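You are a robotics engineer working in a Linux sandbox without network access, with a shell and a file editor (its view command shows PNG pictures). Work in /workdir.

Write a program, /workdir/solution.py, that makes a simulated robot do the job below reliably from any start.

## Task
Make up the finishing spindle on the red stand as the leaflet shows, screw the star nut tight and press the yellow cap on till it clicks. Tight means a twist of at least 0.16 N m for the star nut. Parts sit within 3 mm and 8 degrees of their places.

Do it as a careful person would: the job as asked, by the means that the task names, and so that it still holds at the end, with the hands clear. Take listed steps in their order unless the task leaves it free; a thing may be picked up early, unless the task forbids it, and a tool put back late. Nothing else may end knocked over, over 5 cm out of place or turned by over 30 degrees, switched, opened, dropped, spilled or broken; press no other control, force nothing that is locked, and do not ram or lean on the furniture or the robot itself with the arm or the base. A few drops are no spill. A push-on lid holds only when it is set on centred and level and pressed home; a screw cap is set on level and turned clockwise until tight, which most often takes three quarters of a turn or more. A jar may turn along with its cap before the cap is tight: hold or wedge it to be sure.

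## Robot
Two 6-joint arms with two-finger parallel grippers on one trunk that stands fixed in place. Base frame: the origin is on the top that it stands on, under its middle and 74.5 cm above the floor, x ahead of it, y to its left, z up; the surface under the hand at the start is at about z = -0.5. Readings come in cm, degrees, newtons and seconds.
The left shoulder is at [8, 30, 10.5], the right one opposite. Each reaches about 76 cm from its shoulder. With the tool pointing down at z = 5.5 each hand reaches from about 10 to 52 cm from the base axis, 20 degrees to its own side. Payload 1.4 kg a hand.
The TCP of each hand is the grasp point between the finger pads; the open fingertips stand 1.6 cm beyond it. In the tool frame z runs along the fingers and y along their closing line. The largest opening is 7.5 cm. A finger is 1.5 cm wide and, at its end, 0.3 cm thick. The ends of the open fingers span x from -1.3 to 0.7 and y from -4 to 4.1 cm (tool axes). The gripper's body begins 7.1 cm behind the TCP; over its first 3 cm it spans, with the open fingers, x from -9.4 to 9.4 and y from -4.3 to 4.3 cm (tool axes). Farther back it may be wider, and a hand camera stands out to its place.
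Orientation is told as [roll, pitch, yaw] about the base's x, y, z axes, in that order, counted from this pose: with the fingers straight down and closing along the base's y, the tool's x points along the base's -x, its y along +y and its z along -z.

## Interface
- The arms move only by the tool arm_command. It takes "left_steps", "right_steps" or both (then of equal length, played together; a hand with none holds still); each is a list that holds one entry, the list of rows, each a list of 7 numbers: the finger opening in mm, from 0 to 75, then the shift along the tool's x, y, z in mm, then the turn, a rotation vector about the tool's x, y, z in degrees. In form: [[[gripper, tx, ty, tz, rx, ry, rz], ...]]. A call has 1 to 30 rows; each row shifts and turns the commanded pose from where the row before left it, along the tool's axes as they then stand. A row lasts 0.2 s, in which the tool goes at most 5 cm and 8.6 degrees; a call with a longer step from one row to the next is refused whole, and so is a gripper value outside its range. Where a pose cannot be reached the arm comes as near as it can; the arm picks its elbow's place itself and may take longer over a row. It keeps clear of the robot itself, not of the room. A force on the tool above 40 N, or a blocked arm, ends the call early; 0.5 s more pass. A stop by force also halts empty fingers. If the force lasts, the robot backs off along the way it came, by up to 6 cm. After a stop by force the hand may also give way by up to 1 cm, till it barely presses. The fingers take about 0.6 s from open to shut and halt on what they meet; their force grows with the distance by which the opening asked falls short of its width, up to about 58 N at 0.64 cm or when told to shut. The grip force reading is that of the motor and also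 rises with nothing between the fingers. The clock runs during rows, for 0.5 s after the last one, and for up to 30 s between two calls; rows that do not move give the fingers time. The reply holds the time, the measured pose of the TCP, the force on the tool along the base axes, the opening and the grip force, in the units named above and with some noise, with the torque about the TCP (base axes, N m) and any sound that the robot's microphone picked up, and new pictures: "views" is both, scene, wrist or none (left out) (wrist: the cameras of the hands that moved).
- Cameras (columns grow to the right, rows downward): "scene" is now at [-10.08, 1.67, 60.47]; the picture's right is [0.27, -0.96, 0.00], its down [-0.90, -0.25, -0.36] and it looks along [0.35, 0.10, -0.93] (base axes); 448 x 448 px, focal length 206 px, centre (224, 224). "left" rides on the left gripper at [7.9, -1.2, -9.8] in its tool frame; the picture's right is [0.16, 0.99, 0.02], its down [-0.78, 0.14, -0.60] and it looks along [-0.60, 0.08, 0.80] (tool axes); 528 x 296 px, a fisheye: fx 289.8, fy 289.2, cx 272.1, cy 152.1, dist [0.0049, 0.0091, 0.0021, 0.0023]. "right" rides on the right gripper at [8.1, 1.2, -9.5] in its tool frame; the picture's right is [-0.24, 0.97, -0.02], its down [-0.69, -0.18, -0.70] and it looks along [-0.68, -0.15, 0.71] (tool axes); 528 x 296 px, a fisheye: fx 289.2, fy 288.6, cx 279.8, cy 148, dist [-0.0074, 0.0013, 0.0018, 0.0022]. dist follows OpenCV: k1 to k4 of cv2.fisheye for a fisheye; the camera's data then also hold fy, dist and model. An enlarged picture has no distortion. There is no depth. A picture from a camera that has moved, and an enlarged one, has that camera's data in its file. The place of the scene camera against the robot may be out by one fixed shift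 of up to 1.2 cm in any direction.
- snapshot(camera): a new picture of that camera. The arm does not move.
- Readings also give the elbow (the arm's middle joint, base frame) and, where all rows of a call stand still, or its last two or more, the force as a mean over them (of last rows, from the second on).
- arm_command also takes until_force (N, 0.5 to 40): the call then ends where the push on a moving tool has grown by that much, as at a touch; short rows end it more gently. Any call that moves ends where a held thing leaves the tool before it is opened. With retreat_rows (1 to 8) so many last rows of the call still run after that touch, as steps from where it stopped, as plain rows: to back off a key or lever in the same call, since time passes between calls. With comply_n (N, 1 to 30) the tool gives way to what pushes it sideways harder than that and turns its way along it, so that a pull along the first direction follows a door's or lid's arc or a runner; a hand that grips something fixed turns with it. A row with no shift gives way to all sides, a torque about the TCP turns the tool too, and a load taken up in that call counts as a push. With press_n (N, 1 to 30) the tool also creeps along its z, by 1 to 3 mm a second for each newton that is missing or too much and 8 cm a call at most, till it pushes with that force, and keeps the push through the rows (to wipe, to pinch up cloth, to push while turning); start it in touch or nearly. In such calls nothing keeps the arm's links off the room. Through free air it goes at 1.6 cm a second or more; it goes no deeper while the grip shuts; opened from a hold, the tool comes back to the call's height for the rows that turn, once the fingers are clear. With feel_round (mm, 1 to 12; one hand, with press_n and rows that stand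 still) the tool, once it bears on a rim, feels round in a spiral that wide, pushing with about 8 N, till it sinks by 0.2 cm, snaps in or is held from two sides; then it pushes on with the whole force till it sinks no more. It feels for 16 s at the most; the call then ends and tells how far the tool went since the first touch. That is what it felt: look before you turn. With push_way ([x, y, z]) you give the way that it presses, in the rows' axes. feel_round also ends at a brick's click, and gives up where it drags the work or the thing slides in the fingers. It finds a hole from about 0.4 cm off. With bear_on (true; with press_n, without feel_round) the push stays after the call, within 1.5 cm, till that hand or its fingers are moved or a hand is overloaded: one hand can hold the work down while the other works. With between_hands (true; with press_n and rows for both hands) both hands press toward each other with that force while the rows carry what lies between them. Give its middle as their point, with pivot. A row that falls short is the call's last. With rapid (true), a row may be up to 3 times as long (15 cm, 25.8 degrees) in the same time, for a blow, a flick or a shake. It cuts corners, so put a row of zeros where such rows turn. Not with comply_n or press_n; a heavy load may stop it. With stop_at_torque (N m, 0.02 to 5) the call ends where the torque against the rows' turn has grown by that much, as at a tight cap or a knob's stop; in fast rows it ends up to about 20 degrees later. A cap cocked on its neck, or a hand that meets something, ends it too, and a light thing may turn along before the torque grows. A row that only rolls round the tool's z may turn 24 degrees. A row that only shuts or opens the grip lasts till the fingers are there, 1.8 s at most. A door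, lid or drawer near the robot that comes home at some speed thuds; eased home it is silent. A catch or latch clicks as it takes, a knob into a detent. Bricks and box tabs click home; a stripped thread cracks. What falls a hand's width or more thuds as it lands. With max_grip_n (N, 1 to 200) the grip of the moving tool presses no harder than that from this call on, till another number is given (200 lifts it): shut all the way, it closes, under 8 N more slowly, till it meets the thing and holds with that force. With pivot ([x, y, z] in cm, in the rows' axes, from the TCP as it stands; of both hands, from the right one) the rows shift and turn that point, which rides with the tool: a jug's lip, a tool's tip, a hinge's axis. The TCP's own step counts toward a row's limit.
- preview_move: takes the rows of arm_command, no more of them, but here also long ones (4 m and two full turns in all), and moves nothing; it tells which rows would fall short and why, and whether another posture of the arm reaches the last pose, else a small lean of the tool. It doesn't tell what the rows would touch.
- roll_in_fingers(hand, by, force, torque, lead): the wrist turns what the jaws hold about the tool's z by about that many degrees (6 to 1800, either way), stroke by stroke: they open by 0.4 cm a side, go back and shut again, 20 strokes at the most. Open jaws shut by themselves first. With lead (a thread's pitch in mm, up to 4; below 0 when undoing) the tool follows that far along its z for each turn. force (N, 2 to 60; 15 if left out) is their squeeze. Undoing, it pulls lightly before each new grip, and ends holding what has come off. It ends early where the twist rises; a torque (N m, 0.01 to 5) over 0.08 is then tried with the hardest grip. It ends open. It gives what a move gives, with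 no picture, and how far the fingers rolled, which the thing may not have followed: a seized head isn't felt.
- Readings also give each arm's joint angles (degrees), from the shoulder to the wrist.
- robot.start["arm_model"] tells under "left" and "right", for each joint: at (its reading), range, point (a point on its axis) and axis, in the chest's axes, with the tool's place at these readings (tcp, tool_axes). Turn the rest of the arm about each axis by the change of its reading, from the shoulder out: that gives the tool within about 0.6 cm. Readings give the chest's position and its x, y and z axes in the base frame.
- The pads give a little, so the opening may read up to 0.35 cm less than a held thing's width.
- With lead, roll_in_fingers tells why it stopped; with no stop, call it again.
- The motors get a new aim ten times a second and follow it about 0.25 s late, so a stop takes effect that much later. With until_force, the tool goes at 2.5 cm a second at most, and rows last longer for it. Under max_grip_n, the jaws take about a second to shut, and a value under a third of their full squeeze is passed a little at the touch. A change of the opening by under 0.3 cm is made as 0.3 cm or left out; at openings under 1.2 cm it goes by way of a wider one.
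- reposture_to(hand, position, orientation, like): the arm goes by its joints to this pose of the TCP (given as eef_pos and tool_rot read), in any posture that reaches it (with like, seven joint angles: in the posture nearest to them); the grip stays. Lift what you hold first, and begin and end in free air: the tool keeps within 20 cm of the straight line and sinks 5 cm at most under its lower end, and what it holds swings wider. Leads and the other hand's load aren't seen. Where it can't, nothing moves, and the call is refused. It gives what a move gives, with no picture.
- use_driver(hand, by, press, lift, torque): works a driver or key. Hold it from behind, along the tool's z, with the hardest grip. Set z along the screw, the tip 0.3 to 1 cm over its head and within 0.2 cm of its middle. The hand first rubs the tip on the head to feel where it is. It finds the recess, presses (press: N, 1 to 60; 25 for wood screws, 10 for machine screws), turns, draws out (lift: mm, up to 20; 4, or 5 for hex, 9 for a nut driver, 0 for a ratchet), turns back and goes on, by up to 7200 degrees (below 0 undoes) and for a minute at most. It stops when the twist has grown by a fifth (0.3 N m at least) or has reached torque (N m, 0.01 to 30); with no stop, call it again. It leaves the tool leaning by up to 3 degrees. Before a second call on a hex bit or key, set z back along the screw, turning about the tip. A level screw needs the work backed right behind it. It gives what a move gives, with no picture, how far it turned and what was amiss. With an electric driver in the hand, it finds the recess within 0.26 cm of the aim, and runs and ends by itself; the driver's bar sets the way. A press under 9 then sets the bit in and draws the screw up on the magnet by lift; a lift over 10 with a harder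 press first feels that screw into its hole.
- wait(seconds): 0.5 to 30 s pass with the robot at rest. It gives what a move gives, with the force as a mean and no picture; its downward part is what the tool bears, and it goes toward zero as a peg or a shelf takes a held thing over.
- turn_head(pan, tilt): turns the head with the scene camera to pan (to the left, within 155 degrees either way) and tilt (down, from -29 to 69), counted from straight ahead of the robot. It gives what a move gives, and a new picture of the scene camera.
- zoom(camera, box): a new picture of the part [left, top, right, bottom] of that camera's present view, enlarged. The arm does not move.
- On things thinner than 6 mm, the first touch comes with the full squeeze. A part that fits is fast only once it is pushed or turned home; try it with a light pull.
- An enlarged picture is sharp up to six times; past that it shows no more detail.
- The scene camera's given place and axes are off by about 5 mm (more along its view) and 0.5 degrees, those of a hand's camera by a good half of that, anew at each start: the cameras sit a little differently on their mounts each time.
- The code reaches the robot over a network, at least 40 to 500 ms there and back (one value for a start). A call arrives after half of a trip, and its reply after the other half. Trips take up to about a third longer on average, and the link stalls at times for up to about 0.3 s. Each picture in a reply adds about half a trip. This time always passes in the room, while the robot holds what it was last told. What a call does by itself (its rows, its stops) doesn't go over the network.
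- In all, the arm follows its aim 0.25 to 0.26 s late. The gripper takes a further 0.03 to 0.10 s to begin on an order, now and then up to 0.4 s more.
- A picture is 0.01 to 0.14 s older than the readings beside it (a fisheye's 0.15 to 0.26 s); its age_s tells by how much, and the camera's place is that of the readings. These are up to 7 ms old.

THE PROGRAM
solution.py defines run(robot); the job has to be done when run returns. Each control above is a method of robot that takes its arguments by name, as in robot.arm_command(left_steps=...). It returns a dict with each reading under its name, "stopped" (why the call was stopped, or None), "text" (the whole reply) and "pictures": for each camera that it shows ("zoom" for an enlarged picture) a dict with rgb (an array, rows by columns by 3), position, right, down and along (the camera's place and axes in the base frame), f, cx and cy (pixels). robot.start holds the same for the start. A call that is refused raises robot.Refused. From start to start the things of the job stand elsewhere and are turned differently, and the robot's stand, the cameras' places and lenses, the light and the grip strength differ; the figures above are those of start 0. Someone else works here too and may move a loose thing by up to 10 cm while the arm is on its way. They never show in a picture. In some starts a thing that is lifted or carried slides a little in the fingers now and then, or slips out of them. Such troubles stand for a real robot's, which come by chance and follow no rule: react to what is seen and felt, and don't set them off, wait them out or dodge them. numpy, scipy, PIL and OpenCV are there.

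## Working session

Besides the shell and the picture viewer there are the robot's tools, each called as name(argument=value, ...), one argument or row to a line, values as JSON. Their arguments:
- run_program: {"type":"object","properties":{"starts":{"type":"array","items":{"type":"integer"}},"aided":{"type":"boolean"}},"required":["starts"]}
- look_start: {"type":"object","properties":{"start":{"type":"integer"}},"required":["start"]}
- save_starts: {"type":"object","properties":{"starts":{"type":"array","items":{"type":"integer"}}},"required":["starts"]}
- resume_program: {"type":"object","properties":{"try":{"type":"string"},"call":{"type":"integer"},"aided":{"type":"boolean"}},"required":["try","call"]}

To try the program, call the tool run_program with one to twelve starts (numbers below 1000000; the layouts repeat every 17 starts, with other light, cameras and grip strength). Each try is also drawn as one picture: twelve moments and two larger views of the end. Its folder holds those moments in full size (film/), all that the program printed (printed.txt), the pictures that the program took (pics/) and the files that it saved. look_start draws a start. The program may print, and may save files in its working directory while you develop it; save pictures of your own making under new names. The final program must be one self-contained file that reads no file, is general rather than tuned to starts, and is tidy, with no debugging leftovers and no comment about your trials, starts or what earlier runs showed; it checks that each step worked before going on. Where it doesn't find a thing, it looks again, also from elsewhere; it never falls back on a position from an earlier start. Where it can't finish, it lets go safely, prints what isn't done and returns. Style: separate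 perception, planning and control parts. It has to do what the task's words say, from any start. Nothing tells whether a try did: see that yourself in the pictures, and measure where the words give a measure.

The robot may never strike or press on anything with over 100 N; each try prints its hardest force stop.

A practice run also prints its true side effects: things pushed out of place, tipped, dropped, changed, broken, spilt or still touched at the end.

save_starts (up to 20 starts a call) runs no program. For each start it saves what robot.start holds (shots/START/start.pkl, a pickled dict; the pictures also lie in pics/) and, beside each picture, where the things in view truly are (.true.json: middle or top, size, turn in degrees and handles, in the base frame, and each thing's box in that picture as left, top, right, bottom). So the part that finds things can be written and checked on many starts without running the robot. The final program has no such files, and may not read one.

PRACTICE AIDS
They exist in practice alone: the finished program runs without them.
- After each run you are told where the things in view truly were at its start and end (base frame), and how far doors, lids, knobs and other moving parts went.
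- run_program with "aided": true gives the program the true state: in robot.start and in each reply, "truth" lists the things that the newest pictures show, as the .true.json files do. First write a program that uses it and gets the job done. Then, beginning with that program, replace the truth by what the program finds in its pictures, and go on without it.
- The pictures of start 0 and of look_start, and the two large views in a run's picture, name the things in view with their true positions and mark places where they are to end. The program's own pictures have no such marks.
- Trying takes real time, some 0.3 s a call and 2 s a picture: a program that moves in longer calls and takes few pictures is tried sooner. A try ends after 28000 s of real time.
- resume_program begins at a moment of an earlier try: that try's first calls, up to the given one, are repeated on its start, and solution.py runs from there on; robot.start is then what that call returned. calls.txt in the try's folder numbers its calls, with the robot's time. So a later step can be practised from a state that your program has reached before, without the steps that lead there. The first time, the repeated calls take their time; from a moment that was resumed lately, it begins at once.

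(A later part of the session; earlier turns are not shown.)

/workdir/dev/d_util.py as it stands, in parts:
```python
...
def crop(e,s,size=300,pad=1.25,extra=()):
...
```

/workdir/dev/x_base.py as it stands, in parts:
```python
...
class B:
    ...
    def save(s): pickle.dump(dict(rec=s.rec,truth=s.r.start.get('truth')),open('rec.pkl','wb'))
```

run_program(
  starts=[632,633,634,635,636,637,638,640,641,642,643,644],
)

```text
start 632: the program ran to its end; ended at 1230 s after 631 calls; force stops 0; side effects: none; picture: runs/082_start632/film.png
truly, at the start (base frame, cm): spindle flange middle [14.4, 11.5, -0.3], turned -82.0 degrees; scouring drum middle [14.7, -7.6, 1.1], turned -62.0 degrees; short spacer middle [37.2, 21.5, -0.1], turned -72.0 degrees; bristle wheel middle [14.1, 54.7, 1.1], turned -75.0 degrees; long spacer middle [25.3, 27.2, 0.3], turned -38.0 degrees; calico mop middle [29.7, -31.8, 1.1], turned -121.0 degrees; spindle flange middle [31.2, -8.8, -0.3], turned -137.0 degrees; star nut middle [32.8, -0.8, 0.2], turned 54.0 degrees; thread cap middle [31.5, 38.3, 0.2], turned 164.0 degrees; spindle leaflet middle [58.4, 19.2, 12.5], turned -93.0 degrees; burnishing wax tin middle [55.2, -39.5, 2.2], turned -132.0 degrees; oddments tray middle [13.5, -62.0, 0.4], turned -129.0 degrees
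truly, at the end (base frame, cm): spindle flange middle [26.6, 11.9, 17.4], turned -112.0 degrees; scouring drum middle [26.6, 11.9, 4.7], turned -38.0 degrees; short spacer middle [26.6, 11.9, 7.1], turned -100.0 degrees; bristle wheel middle [26.6, 11.9, 9.6], turned -157.0 degrees; long spacer middle [26.6, 11.8, 12.4], turned -113.0 degrees; calico mop middle [26.6, 11.8, 15.2], turned -37.0 degrees; star nut middle [26.6, 11.9, 18.8], turned 126.0 degrees; thread cap middle [26.6, 11.9, 21.0], turned 103.0 degrees; burnishing wax tin middle [55.2, -39.5, 2.2], turned -132.0 degrees; spindle leaflet middle [58.4, 19.2, 12.5], turned -93.0 degrees
The spindle is made up: the star nut is tight and the cap has clicked.

start 633: the program ran to its end; ended at 1046 s after 609 calls; force stops 0; side effects: none; picture: runs/082_start633/film.png
truly, at the start (base frame, cm): spindle flange middle [38.4, -10.2, 0.3], turned -120.0 degrees; scouring drum middle [36.6, -48.5, 1.8], turned -94.0 degrees; short spacer middle [12.4, -50.5, 0.6], turned 146.0 degrees; bristle wheel middle [27.9, 17.7, 1.8], turned 1.0 degrees; long spacer middle [36.4, -17.9, 1.0], turned 82.0 degrees; calico mop middle [16.8, -62.5, 1.8], turned 35.0 degrees; spindle flange middle [35.8, -34.6, 0.3], turned -179.0 degrees; star nut middle [15.2, 7.6, 0.9], turned -66.0 degrees; thread cap middle [27.2, -1.5, 0.9], turned -46.0 degrees; spindle leaflet middle [56.1, -16.3, 14.2], turned -91.0 degrees; sandal footbed middle [39.2, 56.0, 2.8], turned -2.0 degrees; jute platform middle [39.7, 67.8, 1.9], turned -2.0 degrees; parts board middle [40.9, 67.7, 1.7], turned -92.0 degrees; burnishing wax tin middle [65.2, -63.1, 2.7], turned -122.0 degrees
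truly, at the end (base frame, cm): spindle flange middle [26.1, -20.3, 18.6], turned -79.0 degrees; scouring drum middle [26.0, -20.3, 5.5], turned -32.0 degrees; bristle wheel middle [26.0, -20.3, 10.5], turned -33.0 degrees; calico mop middle [26.0, -20.3, 16.4], turned 88.0 degrees; star nut middle [26.0, -20.2, 20.1], turned -95.0 degrees; thread cap middle [26.0, -20.2, 22.3], turned -55.0 degrees; spindle leaflet middle [56.1, -16.3, 14.2], turned -91.0 degrees; sandal footbed middle [39.2, 56.0, 2.8], turned -2.0 degrees
The spindle is made up: the star nut is tight and the cap has clicked.

start 634: the program ran to its end; ended at 1051 s after 585 calls; force stops 0; side effects: none; picture: runs/082_start634/film.png
truly, at the start (base frame, cm): spindle flange middle [29.4, 16.0, -0.3], turned -117.0 degrees; scouring drum middle [16.6, -18.2, 1.1], turned 147.0 degrees; short spacer middle [38.3, 3.2, 0.0], turned 30.0 degrees; bristle wheel middle [38.9, -48.4, 1.1], turned -119.0 degrees; long spacer middle [30.5, -27.1, 0.4], turned -43.0 degrees; calico mop middle [29.1, 32.1, 1.1], turned -6.0 degrees; spindle flange middle [9.8, -9.1, -0.3], turned 32.0 degrees; star nut middle [41.6, -21.3, 0.3], turned 107.0 degrees; thread cap middle [8.2, 9.8, 0.3], turned -66.0 degrees; spindle leaflet middle [58.4, 0.0, 11.6], turned -94.0 degrees; sandal footbed middle [30.8, 65.5, 2.4], turned 4.0 degrees; sole cement tin middle [76.2, 54.4, 4.5], turned 73.0 degrees
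truly, at the end (base frame, cm): spindle flange middle [26.7, -11.6, 2.5], turned -153.0 degrees; scouring drum middle [26.7, -11.7, 4.6], turned 154.0 degrees; short spacer middle [26.8, -11.7, 7.0], turned 8.0 degrees; bristle wheel middle [26.8, -11.6, 9.5], turned -25.0 degrees; calico mop middle [26.7, -11.6, 15.0], turned -86.0 degrees; spindle flange middle [26.8, -11.6, 17.2], turned -45.0 degrees; star nut middle [26.7, -11.6, 18.5], turned -37.0 degrees; thread cap middle [26.7, -11.6, 20.7], turned -118.0 degrees
The spindle is made up: the star nut is tight and the cap has clicked.

start 635: the program ran to its end; ended at 1048 s after 628 calls; force stops 0; side effects: none; picture: runs/082_start635/film.png
truly, at the start (base frame, cm): spindle flange middle [21.7, -0.1, -0.4], turned 127.0 degrees; scouring drum middle [11.0, 15.1, 1.1], turned -63.0 degrees; short spacer middle [32.7, 30.9, -0.1], turned -92.0 degrees; bristle wheel middle [43.6, -54.9, 1.1], turned 56.0 degrees; long spacer middle [30.1, 12.2, 0.3], turned 30.0 degrees; calico mop middle [48.4, -33.1, 1.1], turned 177.0 degrees; spindle flange middle [37.7, -13.8, -0.4], turned 129.0 degrees; star nut middle [29.7, 21.7, 0.2], turned 102.0 degrees; thread cap middle [42.6, -19.9, 0.2], turned -67.0 degrees; spindle leaflet middle [56.1, -4.6, 11.5], turned -91.0 degrees; sandal footbed middle [21.0, 62.7, 2.0], turned -16.0 degrees; burnishing wax tin middle [68.2, -61.1, 2.0], turned -153.0 degrees; sole cement tin middle [79.3, 48.4, 4.6], turned 80.0 degrees
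truly, at the end (base frame, cm): scouring drum middle [24.6, -11.5, 4.9], turned -85.0 degrees; short spacer middle [24.6, -11.6, 7.5], turned -172.0 degrees; bristle wheel middle [24.6, -11.6, 10.0], turned 155.0 degrees; long spacer middle [24.6, -11.6, 13.0], turned 5.0 degrees; calico mop middle [24.6, -11.6, 16.0], turned -85.0 degrees; spindle flange middle [24.6, -11.6, 18.3], turned 150.0 degrees; star nut middle [24.6, -11.6, 19.7], turned -175.0 degrees; thread cap middle [24.6, -11.6, 22.0], turned -39.0 degrees; sandal footbed middle [21.0, 62.7, 2.0], turned -16.0 degrees
The spindle is made up: the star nut is tight and the cap has clicked.

start 636: the program ran to its end; ended at 964 s after 590 calls; force stops 0; side effects: none; picture: runs/082_start636/film.png
truly, at the start (base frame, cm): spindle flange middle [28.4, 22.8, -0.6], turned 51.0 degrees; scouring drum middle [8.3, -13.9, 0.9], turned -34.0 degrees; short spacer middle [26.1, -2.9, -0.3], turned 73.0 degrees; bristle wheel middle [33.4, 54.1, 0.9], turned 117.0 degrees; long spacer middle [31.0, 37.4, 0.1], turned 122.0 degrees; calico mop middle [32.4, -14.4, 0.9], turned 32.0 degrees; spindle flange middle [36.5, 0.7, -0.6], turned 21.0 degrees; star nut middle [16.9, 2.7, 0.0], turned -111.0 degrees; thread cap middle [23.1, 34.7, 0.0], turned 27.0 degrees; spindle leaflet middle [59.7, 15.8, 12.2], turned -106.0 degrees; burnishing wax tin middle [65.7, -46.8, 2.1], turned -134.0 degrees
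truly, at the end (base frame, cm): spindle flange middle [28.3, 10.9, 17.5], turned 102.0 degrees; scouring drum middle [28.3, 10.9, 4.5], turned 25.0 degrees; bristle wheel middle [28.3, 10.9, 9.5], turned 25.0 degrees; long spacer middle [28.4, 10.9, 12.4], turned 65.0 degrees; calico mop middle [28.4, 10.9, 15.3], turned 25.0 degrees; spindle flange middle [28.3, 10.9, 2.3], turned 60.0 degrees; star nut middle [28.4, 10.9, 18.9], turned 108.0 degrees; thread cap middle [28.4, 10.9, 21.1], turned -70.0 degrees; spindle leaflet middle [59.7, 15.8, 12.2], turned -106.0 degrees
The spindle is made up: the star nut is tight and the cap has clicked.

start 637: the program ran to its end; ended at 1593 s after 801 calls; force stops 0; side effects: none; picture: runs/082_start637/film.png
truly, at the start (base frame, cm): spindle flange middle [29.2, 10.6, 0.1], turned -155.0 degrees; scouring drum middle [30.3, -54.7, 1.6], turned -59.0 degrees; short spacer middle [13.4, -23.6, 0.4], turned -166.0 degrees; bristle wheel middle [24.4, 37.4, 1.6], turned -35.0 degrees; long spacer middle [16.4, 4.7, 0.8], turned -21.0 degrees; calico mop middle [31.8, -36.4, 1.6], turned 51.0 degrees; spindle flange middle [30.7, -23.0, 0.1], turned 117.0 degrees; star nut middle [32.8, 1.1, 0.7], turned 81.0 degrees; thread cap middle [12.0, 11.8, 0.7], turned 90.0 degrees; spindle leaflet middle [55.6, -3.9, 12.4], turned -102.0 degrees; sandal footbed middle [43.4, 61.0, 2.8], turned 11.0 degrees; burnishing wax tin middle [58.5, -57.3, 2.7], turned -135.0 degrees; jute platform middle [41.0, 72.8, 1.8], turned 11.0 degrees
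truly, at the end (base frame, cm): spindle flange middle [26.1, -9.0, 3.1], turned 175.0 degrees; scouring drum middle [26.1, -9.0, 5.4], turned 26.0 degrees; bristle wheel middle [26.1, -8.9, 10.5], turned -154.0 degrees; calico mop middle [26.1, -8.9, 16.4], turned 146.0 degrees; spindle flange middle [26.1, -8.9, 18.6], turned 157.0 degrees; star nut middle [26.1, -8.9, 20.1], turned 161.0 degrees; thread cap middle [26.1, -8.9, 22.4], turned 43.0 degrees; sandal footbed middle [43.4, 61.0, 2.8], turned 11.0 degrees
Setback: the right arm did not finish a move: stopped in row 7 (right hand): the held thing left the tool; the commanded pose is now the measured one.
The spindle is made up: the star nut is tight and the cap has clicked.

start 638: the program ran to its end; ended at 1050 s after 624 calls; force stops 0; side effects: none; picture: runs/082_start638/film.png
truly, at the start (base frame, cm): spindle flange middle [20.0, -13.8, -0.3], turned 158.0 degrees; scouring drum middle [46.6, -49.6, 1.1], turned 24.0 degrees; short spacer middle [10.5, -1.3, -0.1], turned 58.0 degrees; bristle wheel middle [30.2, 22.8, 1.1], turned 109.0 degrees; long spacer middle [37.9, 1.4, 0.3], turned -139.0 degrees; calico mop middle [32.5, -35.7, 1.1], turned 45.0 degrees; spindle flange middle [16.8, -26.3, -0.3], turned 66.0 degrees; star nut middle [23.8, 11.1, 0.2], turned -109.0 degrees; thread cap middle [23.8, 5.7, 0.2], turned 7.0 degrees; spindle leaflet middle [53.8, 5.8, 12.5], turned -90.0 degrees; burnishing wax tin middle [66.9, -45.7, 2.3], turned -101.0 degrees
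truly, at the end (base frame, cm): scouring drum middle [27.3, -3.7, 4.8], turned 94.0 degrees; bristle wheel middle [27.4, -3.7, 9.8], turned 93.0 degrees; long spacer middle [27.3, -3.7, 12.7], turned -131.0 degrees; calico mop middle [27.3, -3.7, 15.6], turned 94.0 degrees; spindle flange middle [27.3, -3.6, 17.8], turned 120.0 degrees; star nut middle [27.3, -3.7, 19.2], turned -130.0 degrees; thread cap middle [27.3, -3.7, 21.5], turned 21.0 degrees; spindle leaflet middle [53.8, 5.8, 12.5], turned -90.0 degrees
The spindle is made up: the star nut is tight and the cap has clicked.

start 640: the program ran to its end; ended at 1247 s after 708 calls; force stops 0; side effects: none; picture: runs/082_start640/film.png
truly, at the start (base frame, cm): spindle flange middle [36.9, 15.6, -0.1], turned -109.0 degrees; scouring drum middle [25.7, -26.7, 1.3], turned 179.0 degrees; short spacer middle [11.0, -18.0, 0.1], turned -36.0 degrees; bristle wheel middle [39.4, 37.0, 1.3], turned -61.0 degrees; long spacer middle [29.7, 39.3, 0.5], turned -57.0 degrees; calico mop middle [23.1, -43.6, 1.3], turned 167.0 degrees; spindle flange middle [35.6, -11.0, -0.1], turned -19.0 degrees; star nut middle [25.3, 25.1, 0.4], turned -81.0 degrees; thread cap middle [13.7, 1.6, 0.4], turned 8.0 degrees; spindle leaflet middle [55.2, -14.6, 11.8], turned -83.0 degrees; burnishing wax tin middle [60.3, -51.4, 2.2], turned -123.0 degrees; sandal footbed middle [43.6, 70.2, 2.4], turned -6.0 degrees
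truly, at the end (base frame, cm): spindle flange middle [25.0, -5.3, 2.8], turned -158.0 degrees; scouring drum middle [25.0, -5.3, 5.1], turned -157.0 degrees; bristle wheel middle [25.0, -5.3, 10.3], turned -97.0 degrees; long spacer middle [25.0, -5.3, 13.2], turned -133.0 degrees; calico mop middle [25.0, -5.3, 16.2], turned -156.0 degrees; spindle flange middle [25.0, -5.3, 18.5], turned -35.0 degrees; star nut middle [25.0, -5.3, 20.0], turned -150.0 degrees; thread cap middle [25.0, -5.3, 22.3], turned -16.0 degrees; spindle leaflet middle [55.2, -14.6, 11.8], turned -83.0 degrees
Setback: the right arm did not finish a move: stopped in row 13 (right hand): the held thing left the tool; the commanded pose is now the measured one.
Setback: the left arm did not finish a move: stopped in row 6 (left hand): the held thing left the tool; the commanded pose is now the measured one.
Setback: the right arm did not finish a move: stopped in row 7 (right hand): the held thing left the tool; the commanded pose is now the measured one.
The spindle is made up: the star nut is tight and the cap has clicked.

start 641: the program ran to its end; ended at 1034 s after 643 calls; force stops 0; side effects: none; picture: runs/082_start641/film.png
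truly, at the start (base frame, cm): spindle flange middle [19.5, -19.1, -0.1], turned 173.0 degrees; scouring drum middle [39.0, -23.0, 1.2], turned -128.0 degrees; short spacer middle [24.8, 10.0, 0.1], turned -64.0 degrees; bristle wheel middle [37.1, 47.1, 1.2], turned 11.0 degrees; long spacer middle [36.1, 3.1, 0.5], turned 84.0 degrees; calico mop middle [43.7, -41.3, 1.2], turned -78.0 degrees; spindle flange middle [26.0, -32.7, -0.1], turned -100.0 degrees; star nut middle [14.7, 21.8, 0.4], turned -40.0 degrees; thread cap middle [31.4, 8.0, 0.4], turned 105.0 degrees; spindle leaflet middle [57.5, -10.1, 11.8], turned -84.0 degrees; burnishing wax tin middle [62.6, -47.7, 2.7], turned -48.0 degrees; sandal footbed middle [33.5, 72.4, 2.6], turned 2.0 degrees
truly, at the end (base frame, cm): scouring drum middle [26.0, -4.1, 4.8], turned -88.0 degrees; bristle wheel middle [26.1, -4.1, 9.6], turned -89.0 degrees; long spacer middle [26.1, -4.1, 12.3], turned 84.0 degrees; calico mop middle [26.0, -4.1, 15.1], turned 33.0 degrees; spindle flange middle [26.1, -4.1, 17.2], turned -8.0 degrees; star nut middle [26.0, -4.1, 18.6], turned 104.0 degrees; thread cap middle [26.0, -4.1, 20.7], turned 87.0 degrees; spindle leaflet middle [57.5, -10.1, 11.8], turned -84.0 degrees
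Setback: the fingers did not close on the flange.
The spindle is made up: the star nut is tight and the cap has clicked.

start 642: the program ran to its end; ended at 1257 s after 718 calls; force stops 0; side effects: none; picture: runs/082_start642/film.png
truly, at the start (base frame, cm): spindle flange middle [7.0, 11.5, 0.1], turned 122.0 degrees; scouring drum middle [29.6, -29.6, 1.5], turned -107.0 degrees; short spacer middle [24.2, -5.5, 0.4], turned -162.0 degrees; bristle wheel middle [32.7, 29.1, 1.5], turned -31.0 degrees; long spacer middle [28.5, -3.2, 0.8], turned 60.0 degrees; calico mop middle [5.3, -50.3, 1.5], turned 114.0 degrees; spindle flange middle [26.7, -53.9, 0.1], turned 46.0 degrees; star nut middle [25.4, 7.8, 0.7], turned 49.0 degrees; thread cap middle [7.3, -8.5, 0.7], turned -131.0 degrees; spindle leaflet middle [50.3, -21.7, 12.9], turned -93.0 degrees; sandal footbed middle [23.6, 58.4, 2.4], turned -15.0 degrees; burnishing wax tin middle [53.4, -64.1, 2.8], turned -115.0 degrees; jute platform middle [26.5, 68.8, 1.5], turned -15.0 degrees; parts board middle [27.6, 68.4, 1.3], turned -105.0 degrees; valet box leaflet middle [81.3, -15.5, 12.9], turned 77.0 degrees
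truly, at the end (base frame, cm): spindle flange middle [19.8, -16.5, 18.4], turned 44.0 degrees; scouring drum middle [19.8, -16.6, 5.3], turned -31.0 degrees; bristle wheel middle [19.8, -16.6, 10.3], turned -90.0 degrees; long spacer middle [19.9, -16.6, 13.2], turned 44.0 degrees; calico mop middle [19.8, -16.5, 16.2], turned -150.0 degrees; star nut middle [19.8, -16.6, 19.9], turned 113.0 degrees; thread cap middle [19.8, -16.6, 22.1], turned -136.0 degrees; spindle leaflet middle [50.3, -21.7, 12.9], turned -93.0 degrees; sandal footbed middle [23.6, 58.4, 2.4], turned -15.0 degrees
The spindle is made up: the star nut is tight and the cap has clicked.

start 643: the program ran to its end; ended at 1209 s after 673 calls; force stops 0; side effects: none; picture: runs/082_start643/film.png
truly, at the start (base frame, cm): spindle flange middle [21.7, 9.5, 0.2], turned -131.0 degrees; scouring drum middle [19.3, -24.8, 1.6], turned -97.0 degrees; short spacer middle [15.1, -4.5, 0.5], turned -149.0 degrees; bristle wheel middle [35.0, 40.1, 1.6], turned -24.0 degrees; long spacer middle [38.9, 4.4, 0.9], turned 116.0 degrees; calico mop middle [26.3, -57.1, 1.6], turned -132.0 degrees; spindle flange middle [35.8, -25.2, 0.2], turned 112.0 degrees; star nut middle [34.6, 24.1, 0.8], turned 128.0 degrees; thread cap middle [12.5, -14.6, 0.8], turned 131.0 degrees; spindle leaflet middle [54.3, -5.2, 13.0], turned -101.0 degrees; burnishing wax tin middle [63.5, -55.0, 3.1], turned -149.0 degrees; sandal footbed middle [36.6, 65.6, 2.8], turned -1.0 degrees
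truly, at the end (base frame, cm): scouring drum middle [25.0, -11.1, 5.1], turned 29.0 degrees; bristle wheel middle [25.1, -11.0, 9.9], turned -91.0 degrees; long spacer middle [25.1, -11.0, 12.7], turned 92.0 degrees; calico mop middle [25.1, -11.0, 15.5], turned -31.0 degrees; spindle flange middle [25.1, -11.0, 17.6], turned 152.0 degrees; star nut middle [25.1, -11.0, 19.0], turned -48.0 degrees; thread cap middle [25.1, -11.0, 21.1], turned 147.0 degrees
Setback: the scouring drum is not where it was seen.
The spindle is made up: the star nut is tight and the cap has clicked.

start 644: the program ran to its end; ended at 1237 s after 721 calls; force stops 0; side effects: none; picture: runs/082_start644/film.png
truly, at the start (base frame, cm): spindle flange middle [32.9, -20.4, -0.4], turned -158.0 degrees; scouring drum middle [18.7, -28.4, 1.1], turned -153.0 degrees; short spacer middle [44.2, -39.9, -0.1], turned 153.0 degrees; bristle wheel middle [25.2, 30.8, 1.1], turned -58.0 degrees; long spacer middle [1.5, 15.8, 0.3], turned -165.0 degrees; calico mop middle [27.5, -52.0, 1.1], turned 90.0 degrees; spindle flange middle [29.2, -13.2, -0.4], turned -9.0 degrees; star nut middle [33.0, 51.9, 0.2], turned -150.0 degrees; thread cap middle [34.2, 22.0, 0.2], turned -20.0 degrees; spindle leaflet middle [51.3, 7.0, 13.3], turned -88.0 degrees; burnishing wax tin middle [66.4, -43.3, 2.1], turned 133.0 degrees
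truly, at the end (base frame, cm): scouring drum middle [25.4, -2.4, 4.8], turned -86.0 degrees; bristle wheel middle [25.4, -2.4, 10.0], turned -145.0 degrees; calico mop middle [25.4, -2.4, 15.9], turned 155.0 degrees; spindle flange middle [25.4, -2.4, 18.2], turned -56.0 degrees; star nut middle [25.4, -2.4, 19.7], turned 38.0 degrees; thread cap middle [25.4, -2.4, 21.9], turned -63.0 degrees; spindle leaflet middle [51.3, 7.0, 13.3], turned -88.0 degrees
Setback: the right arm did not finish a move: stopped in row 5 (right hand): the held thing left the tool; the commanded pose is now the measured one.
The spindle is made up: the star nut is tight and the cap has clicked.
```

```bash
cd /workdir && cmp solution.py dev/final_v5.txt && cmp solution.py runs/082_start644/solution.py && echo "same file as tested"; cat runs/082_*/printed.txt | cut -c1-200 | sed -E 's/the (left|right) arm.*the held thing left the tool.*/held thing left the tool/' | sort | uniq -c; grep -l "left the tool" runs/082_*/printed.txt; python - <<'E'
import glob
from PIL import Image
fs=sorted(glob.glob('runs/082_*/film.png'))
m=Image.new('RGB',(1600,900))
for i,f in enumerate(fs): m.paste(Image.open(f).crop((120,620,520,920)),(i%4*400,i//4*300))
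m.save('pics/end082.png')
E
```

```text
same file as tested
      5 Setback: held thing left the tool
      1 Setback: the fingers did not close on the flange.
      1 Setback: the scouring drum is not where it was seen.
     12 The spindle is made up: the star nut is tight and the cap has clicked.
runs/082_start637/printed.txt
runs/082_start640/printed.txt
runs/082_start644/printed.txt
```

View /workdir/pics/end082.png

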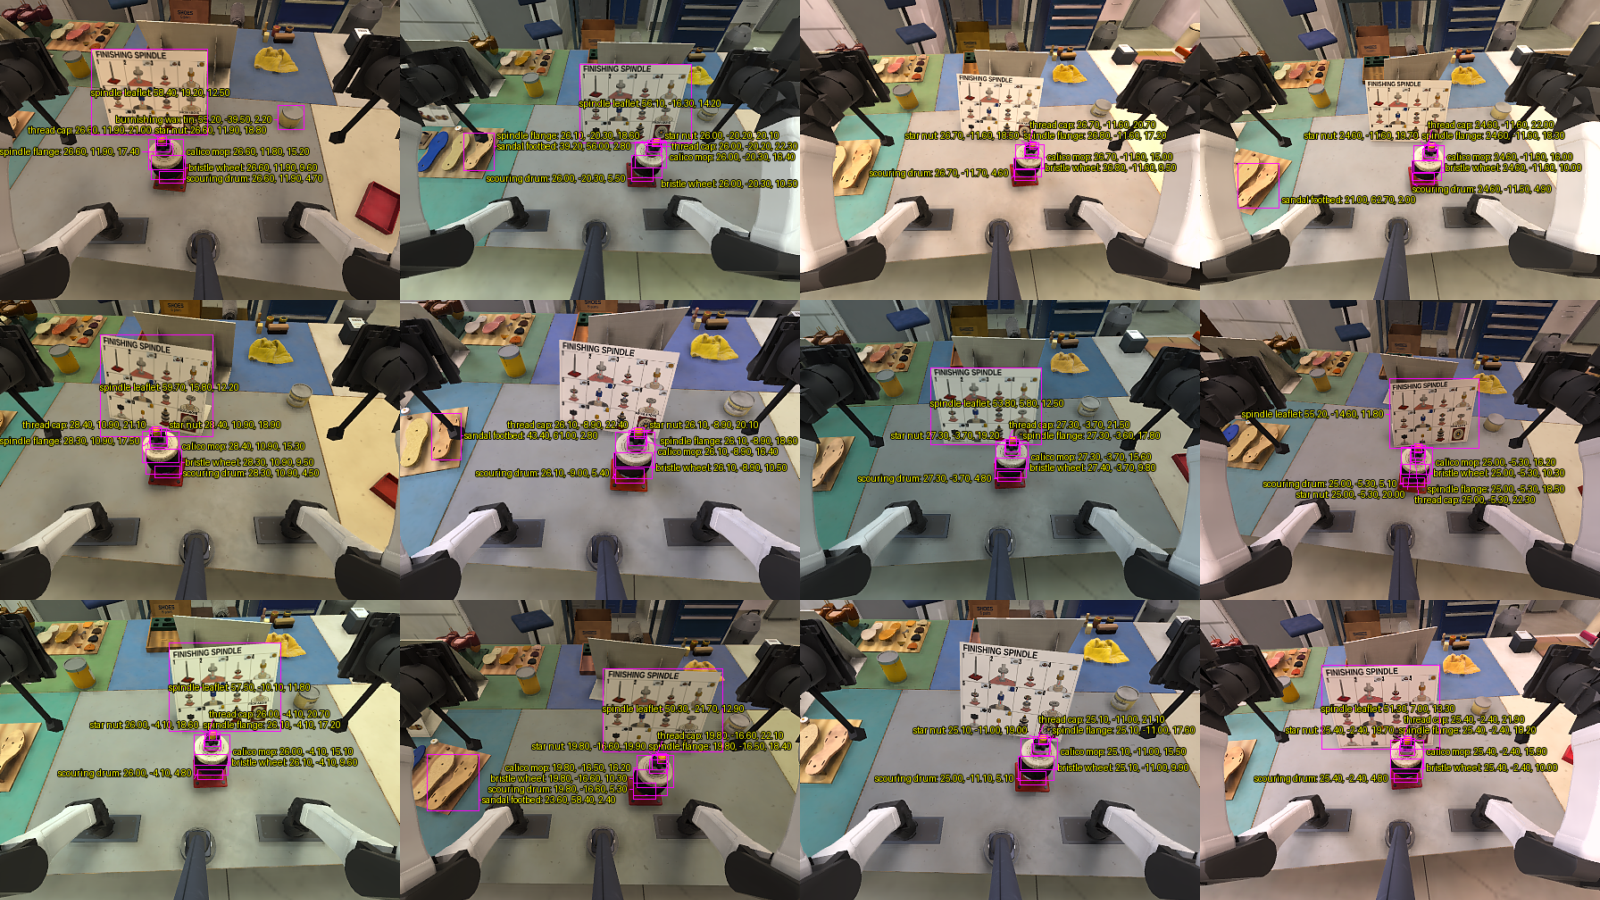

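```bash
cd /workdir && cmp solution.py dev/final_v5.txt && echo identical && python3 -m py_compile solution.py && echo compiles && wc -l solution.py && grep -nE "open\(|pickle|imread|imwrite|np\.load|\"truth\"|'truth'" solution.py || true
```

```text
identical
compiles
2312 solution.py
```

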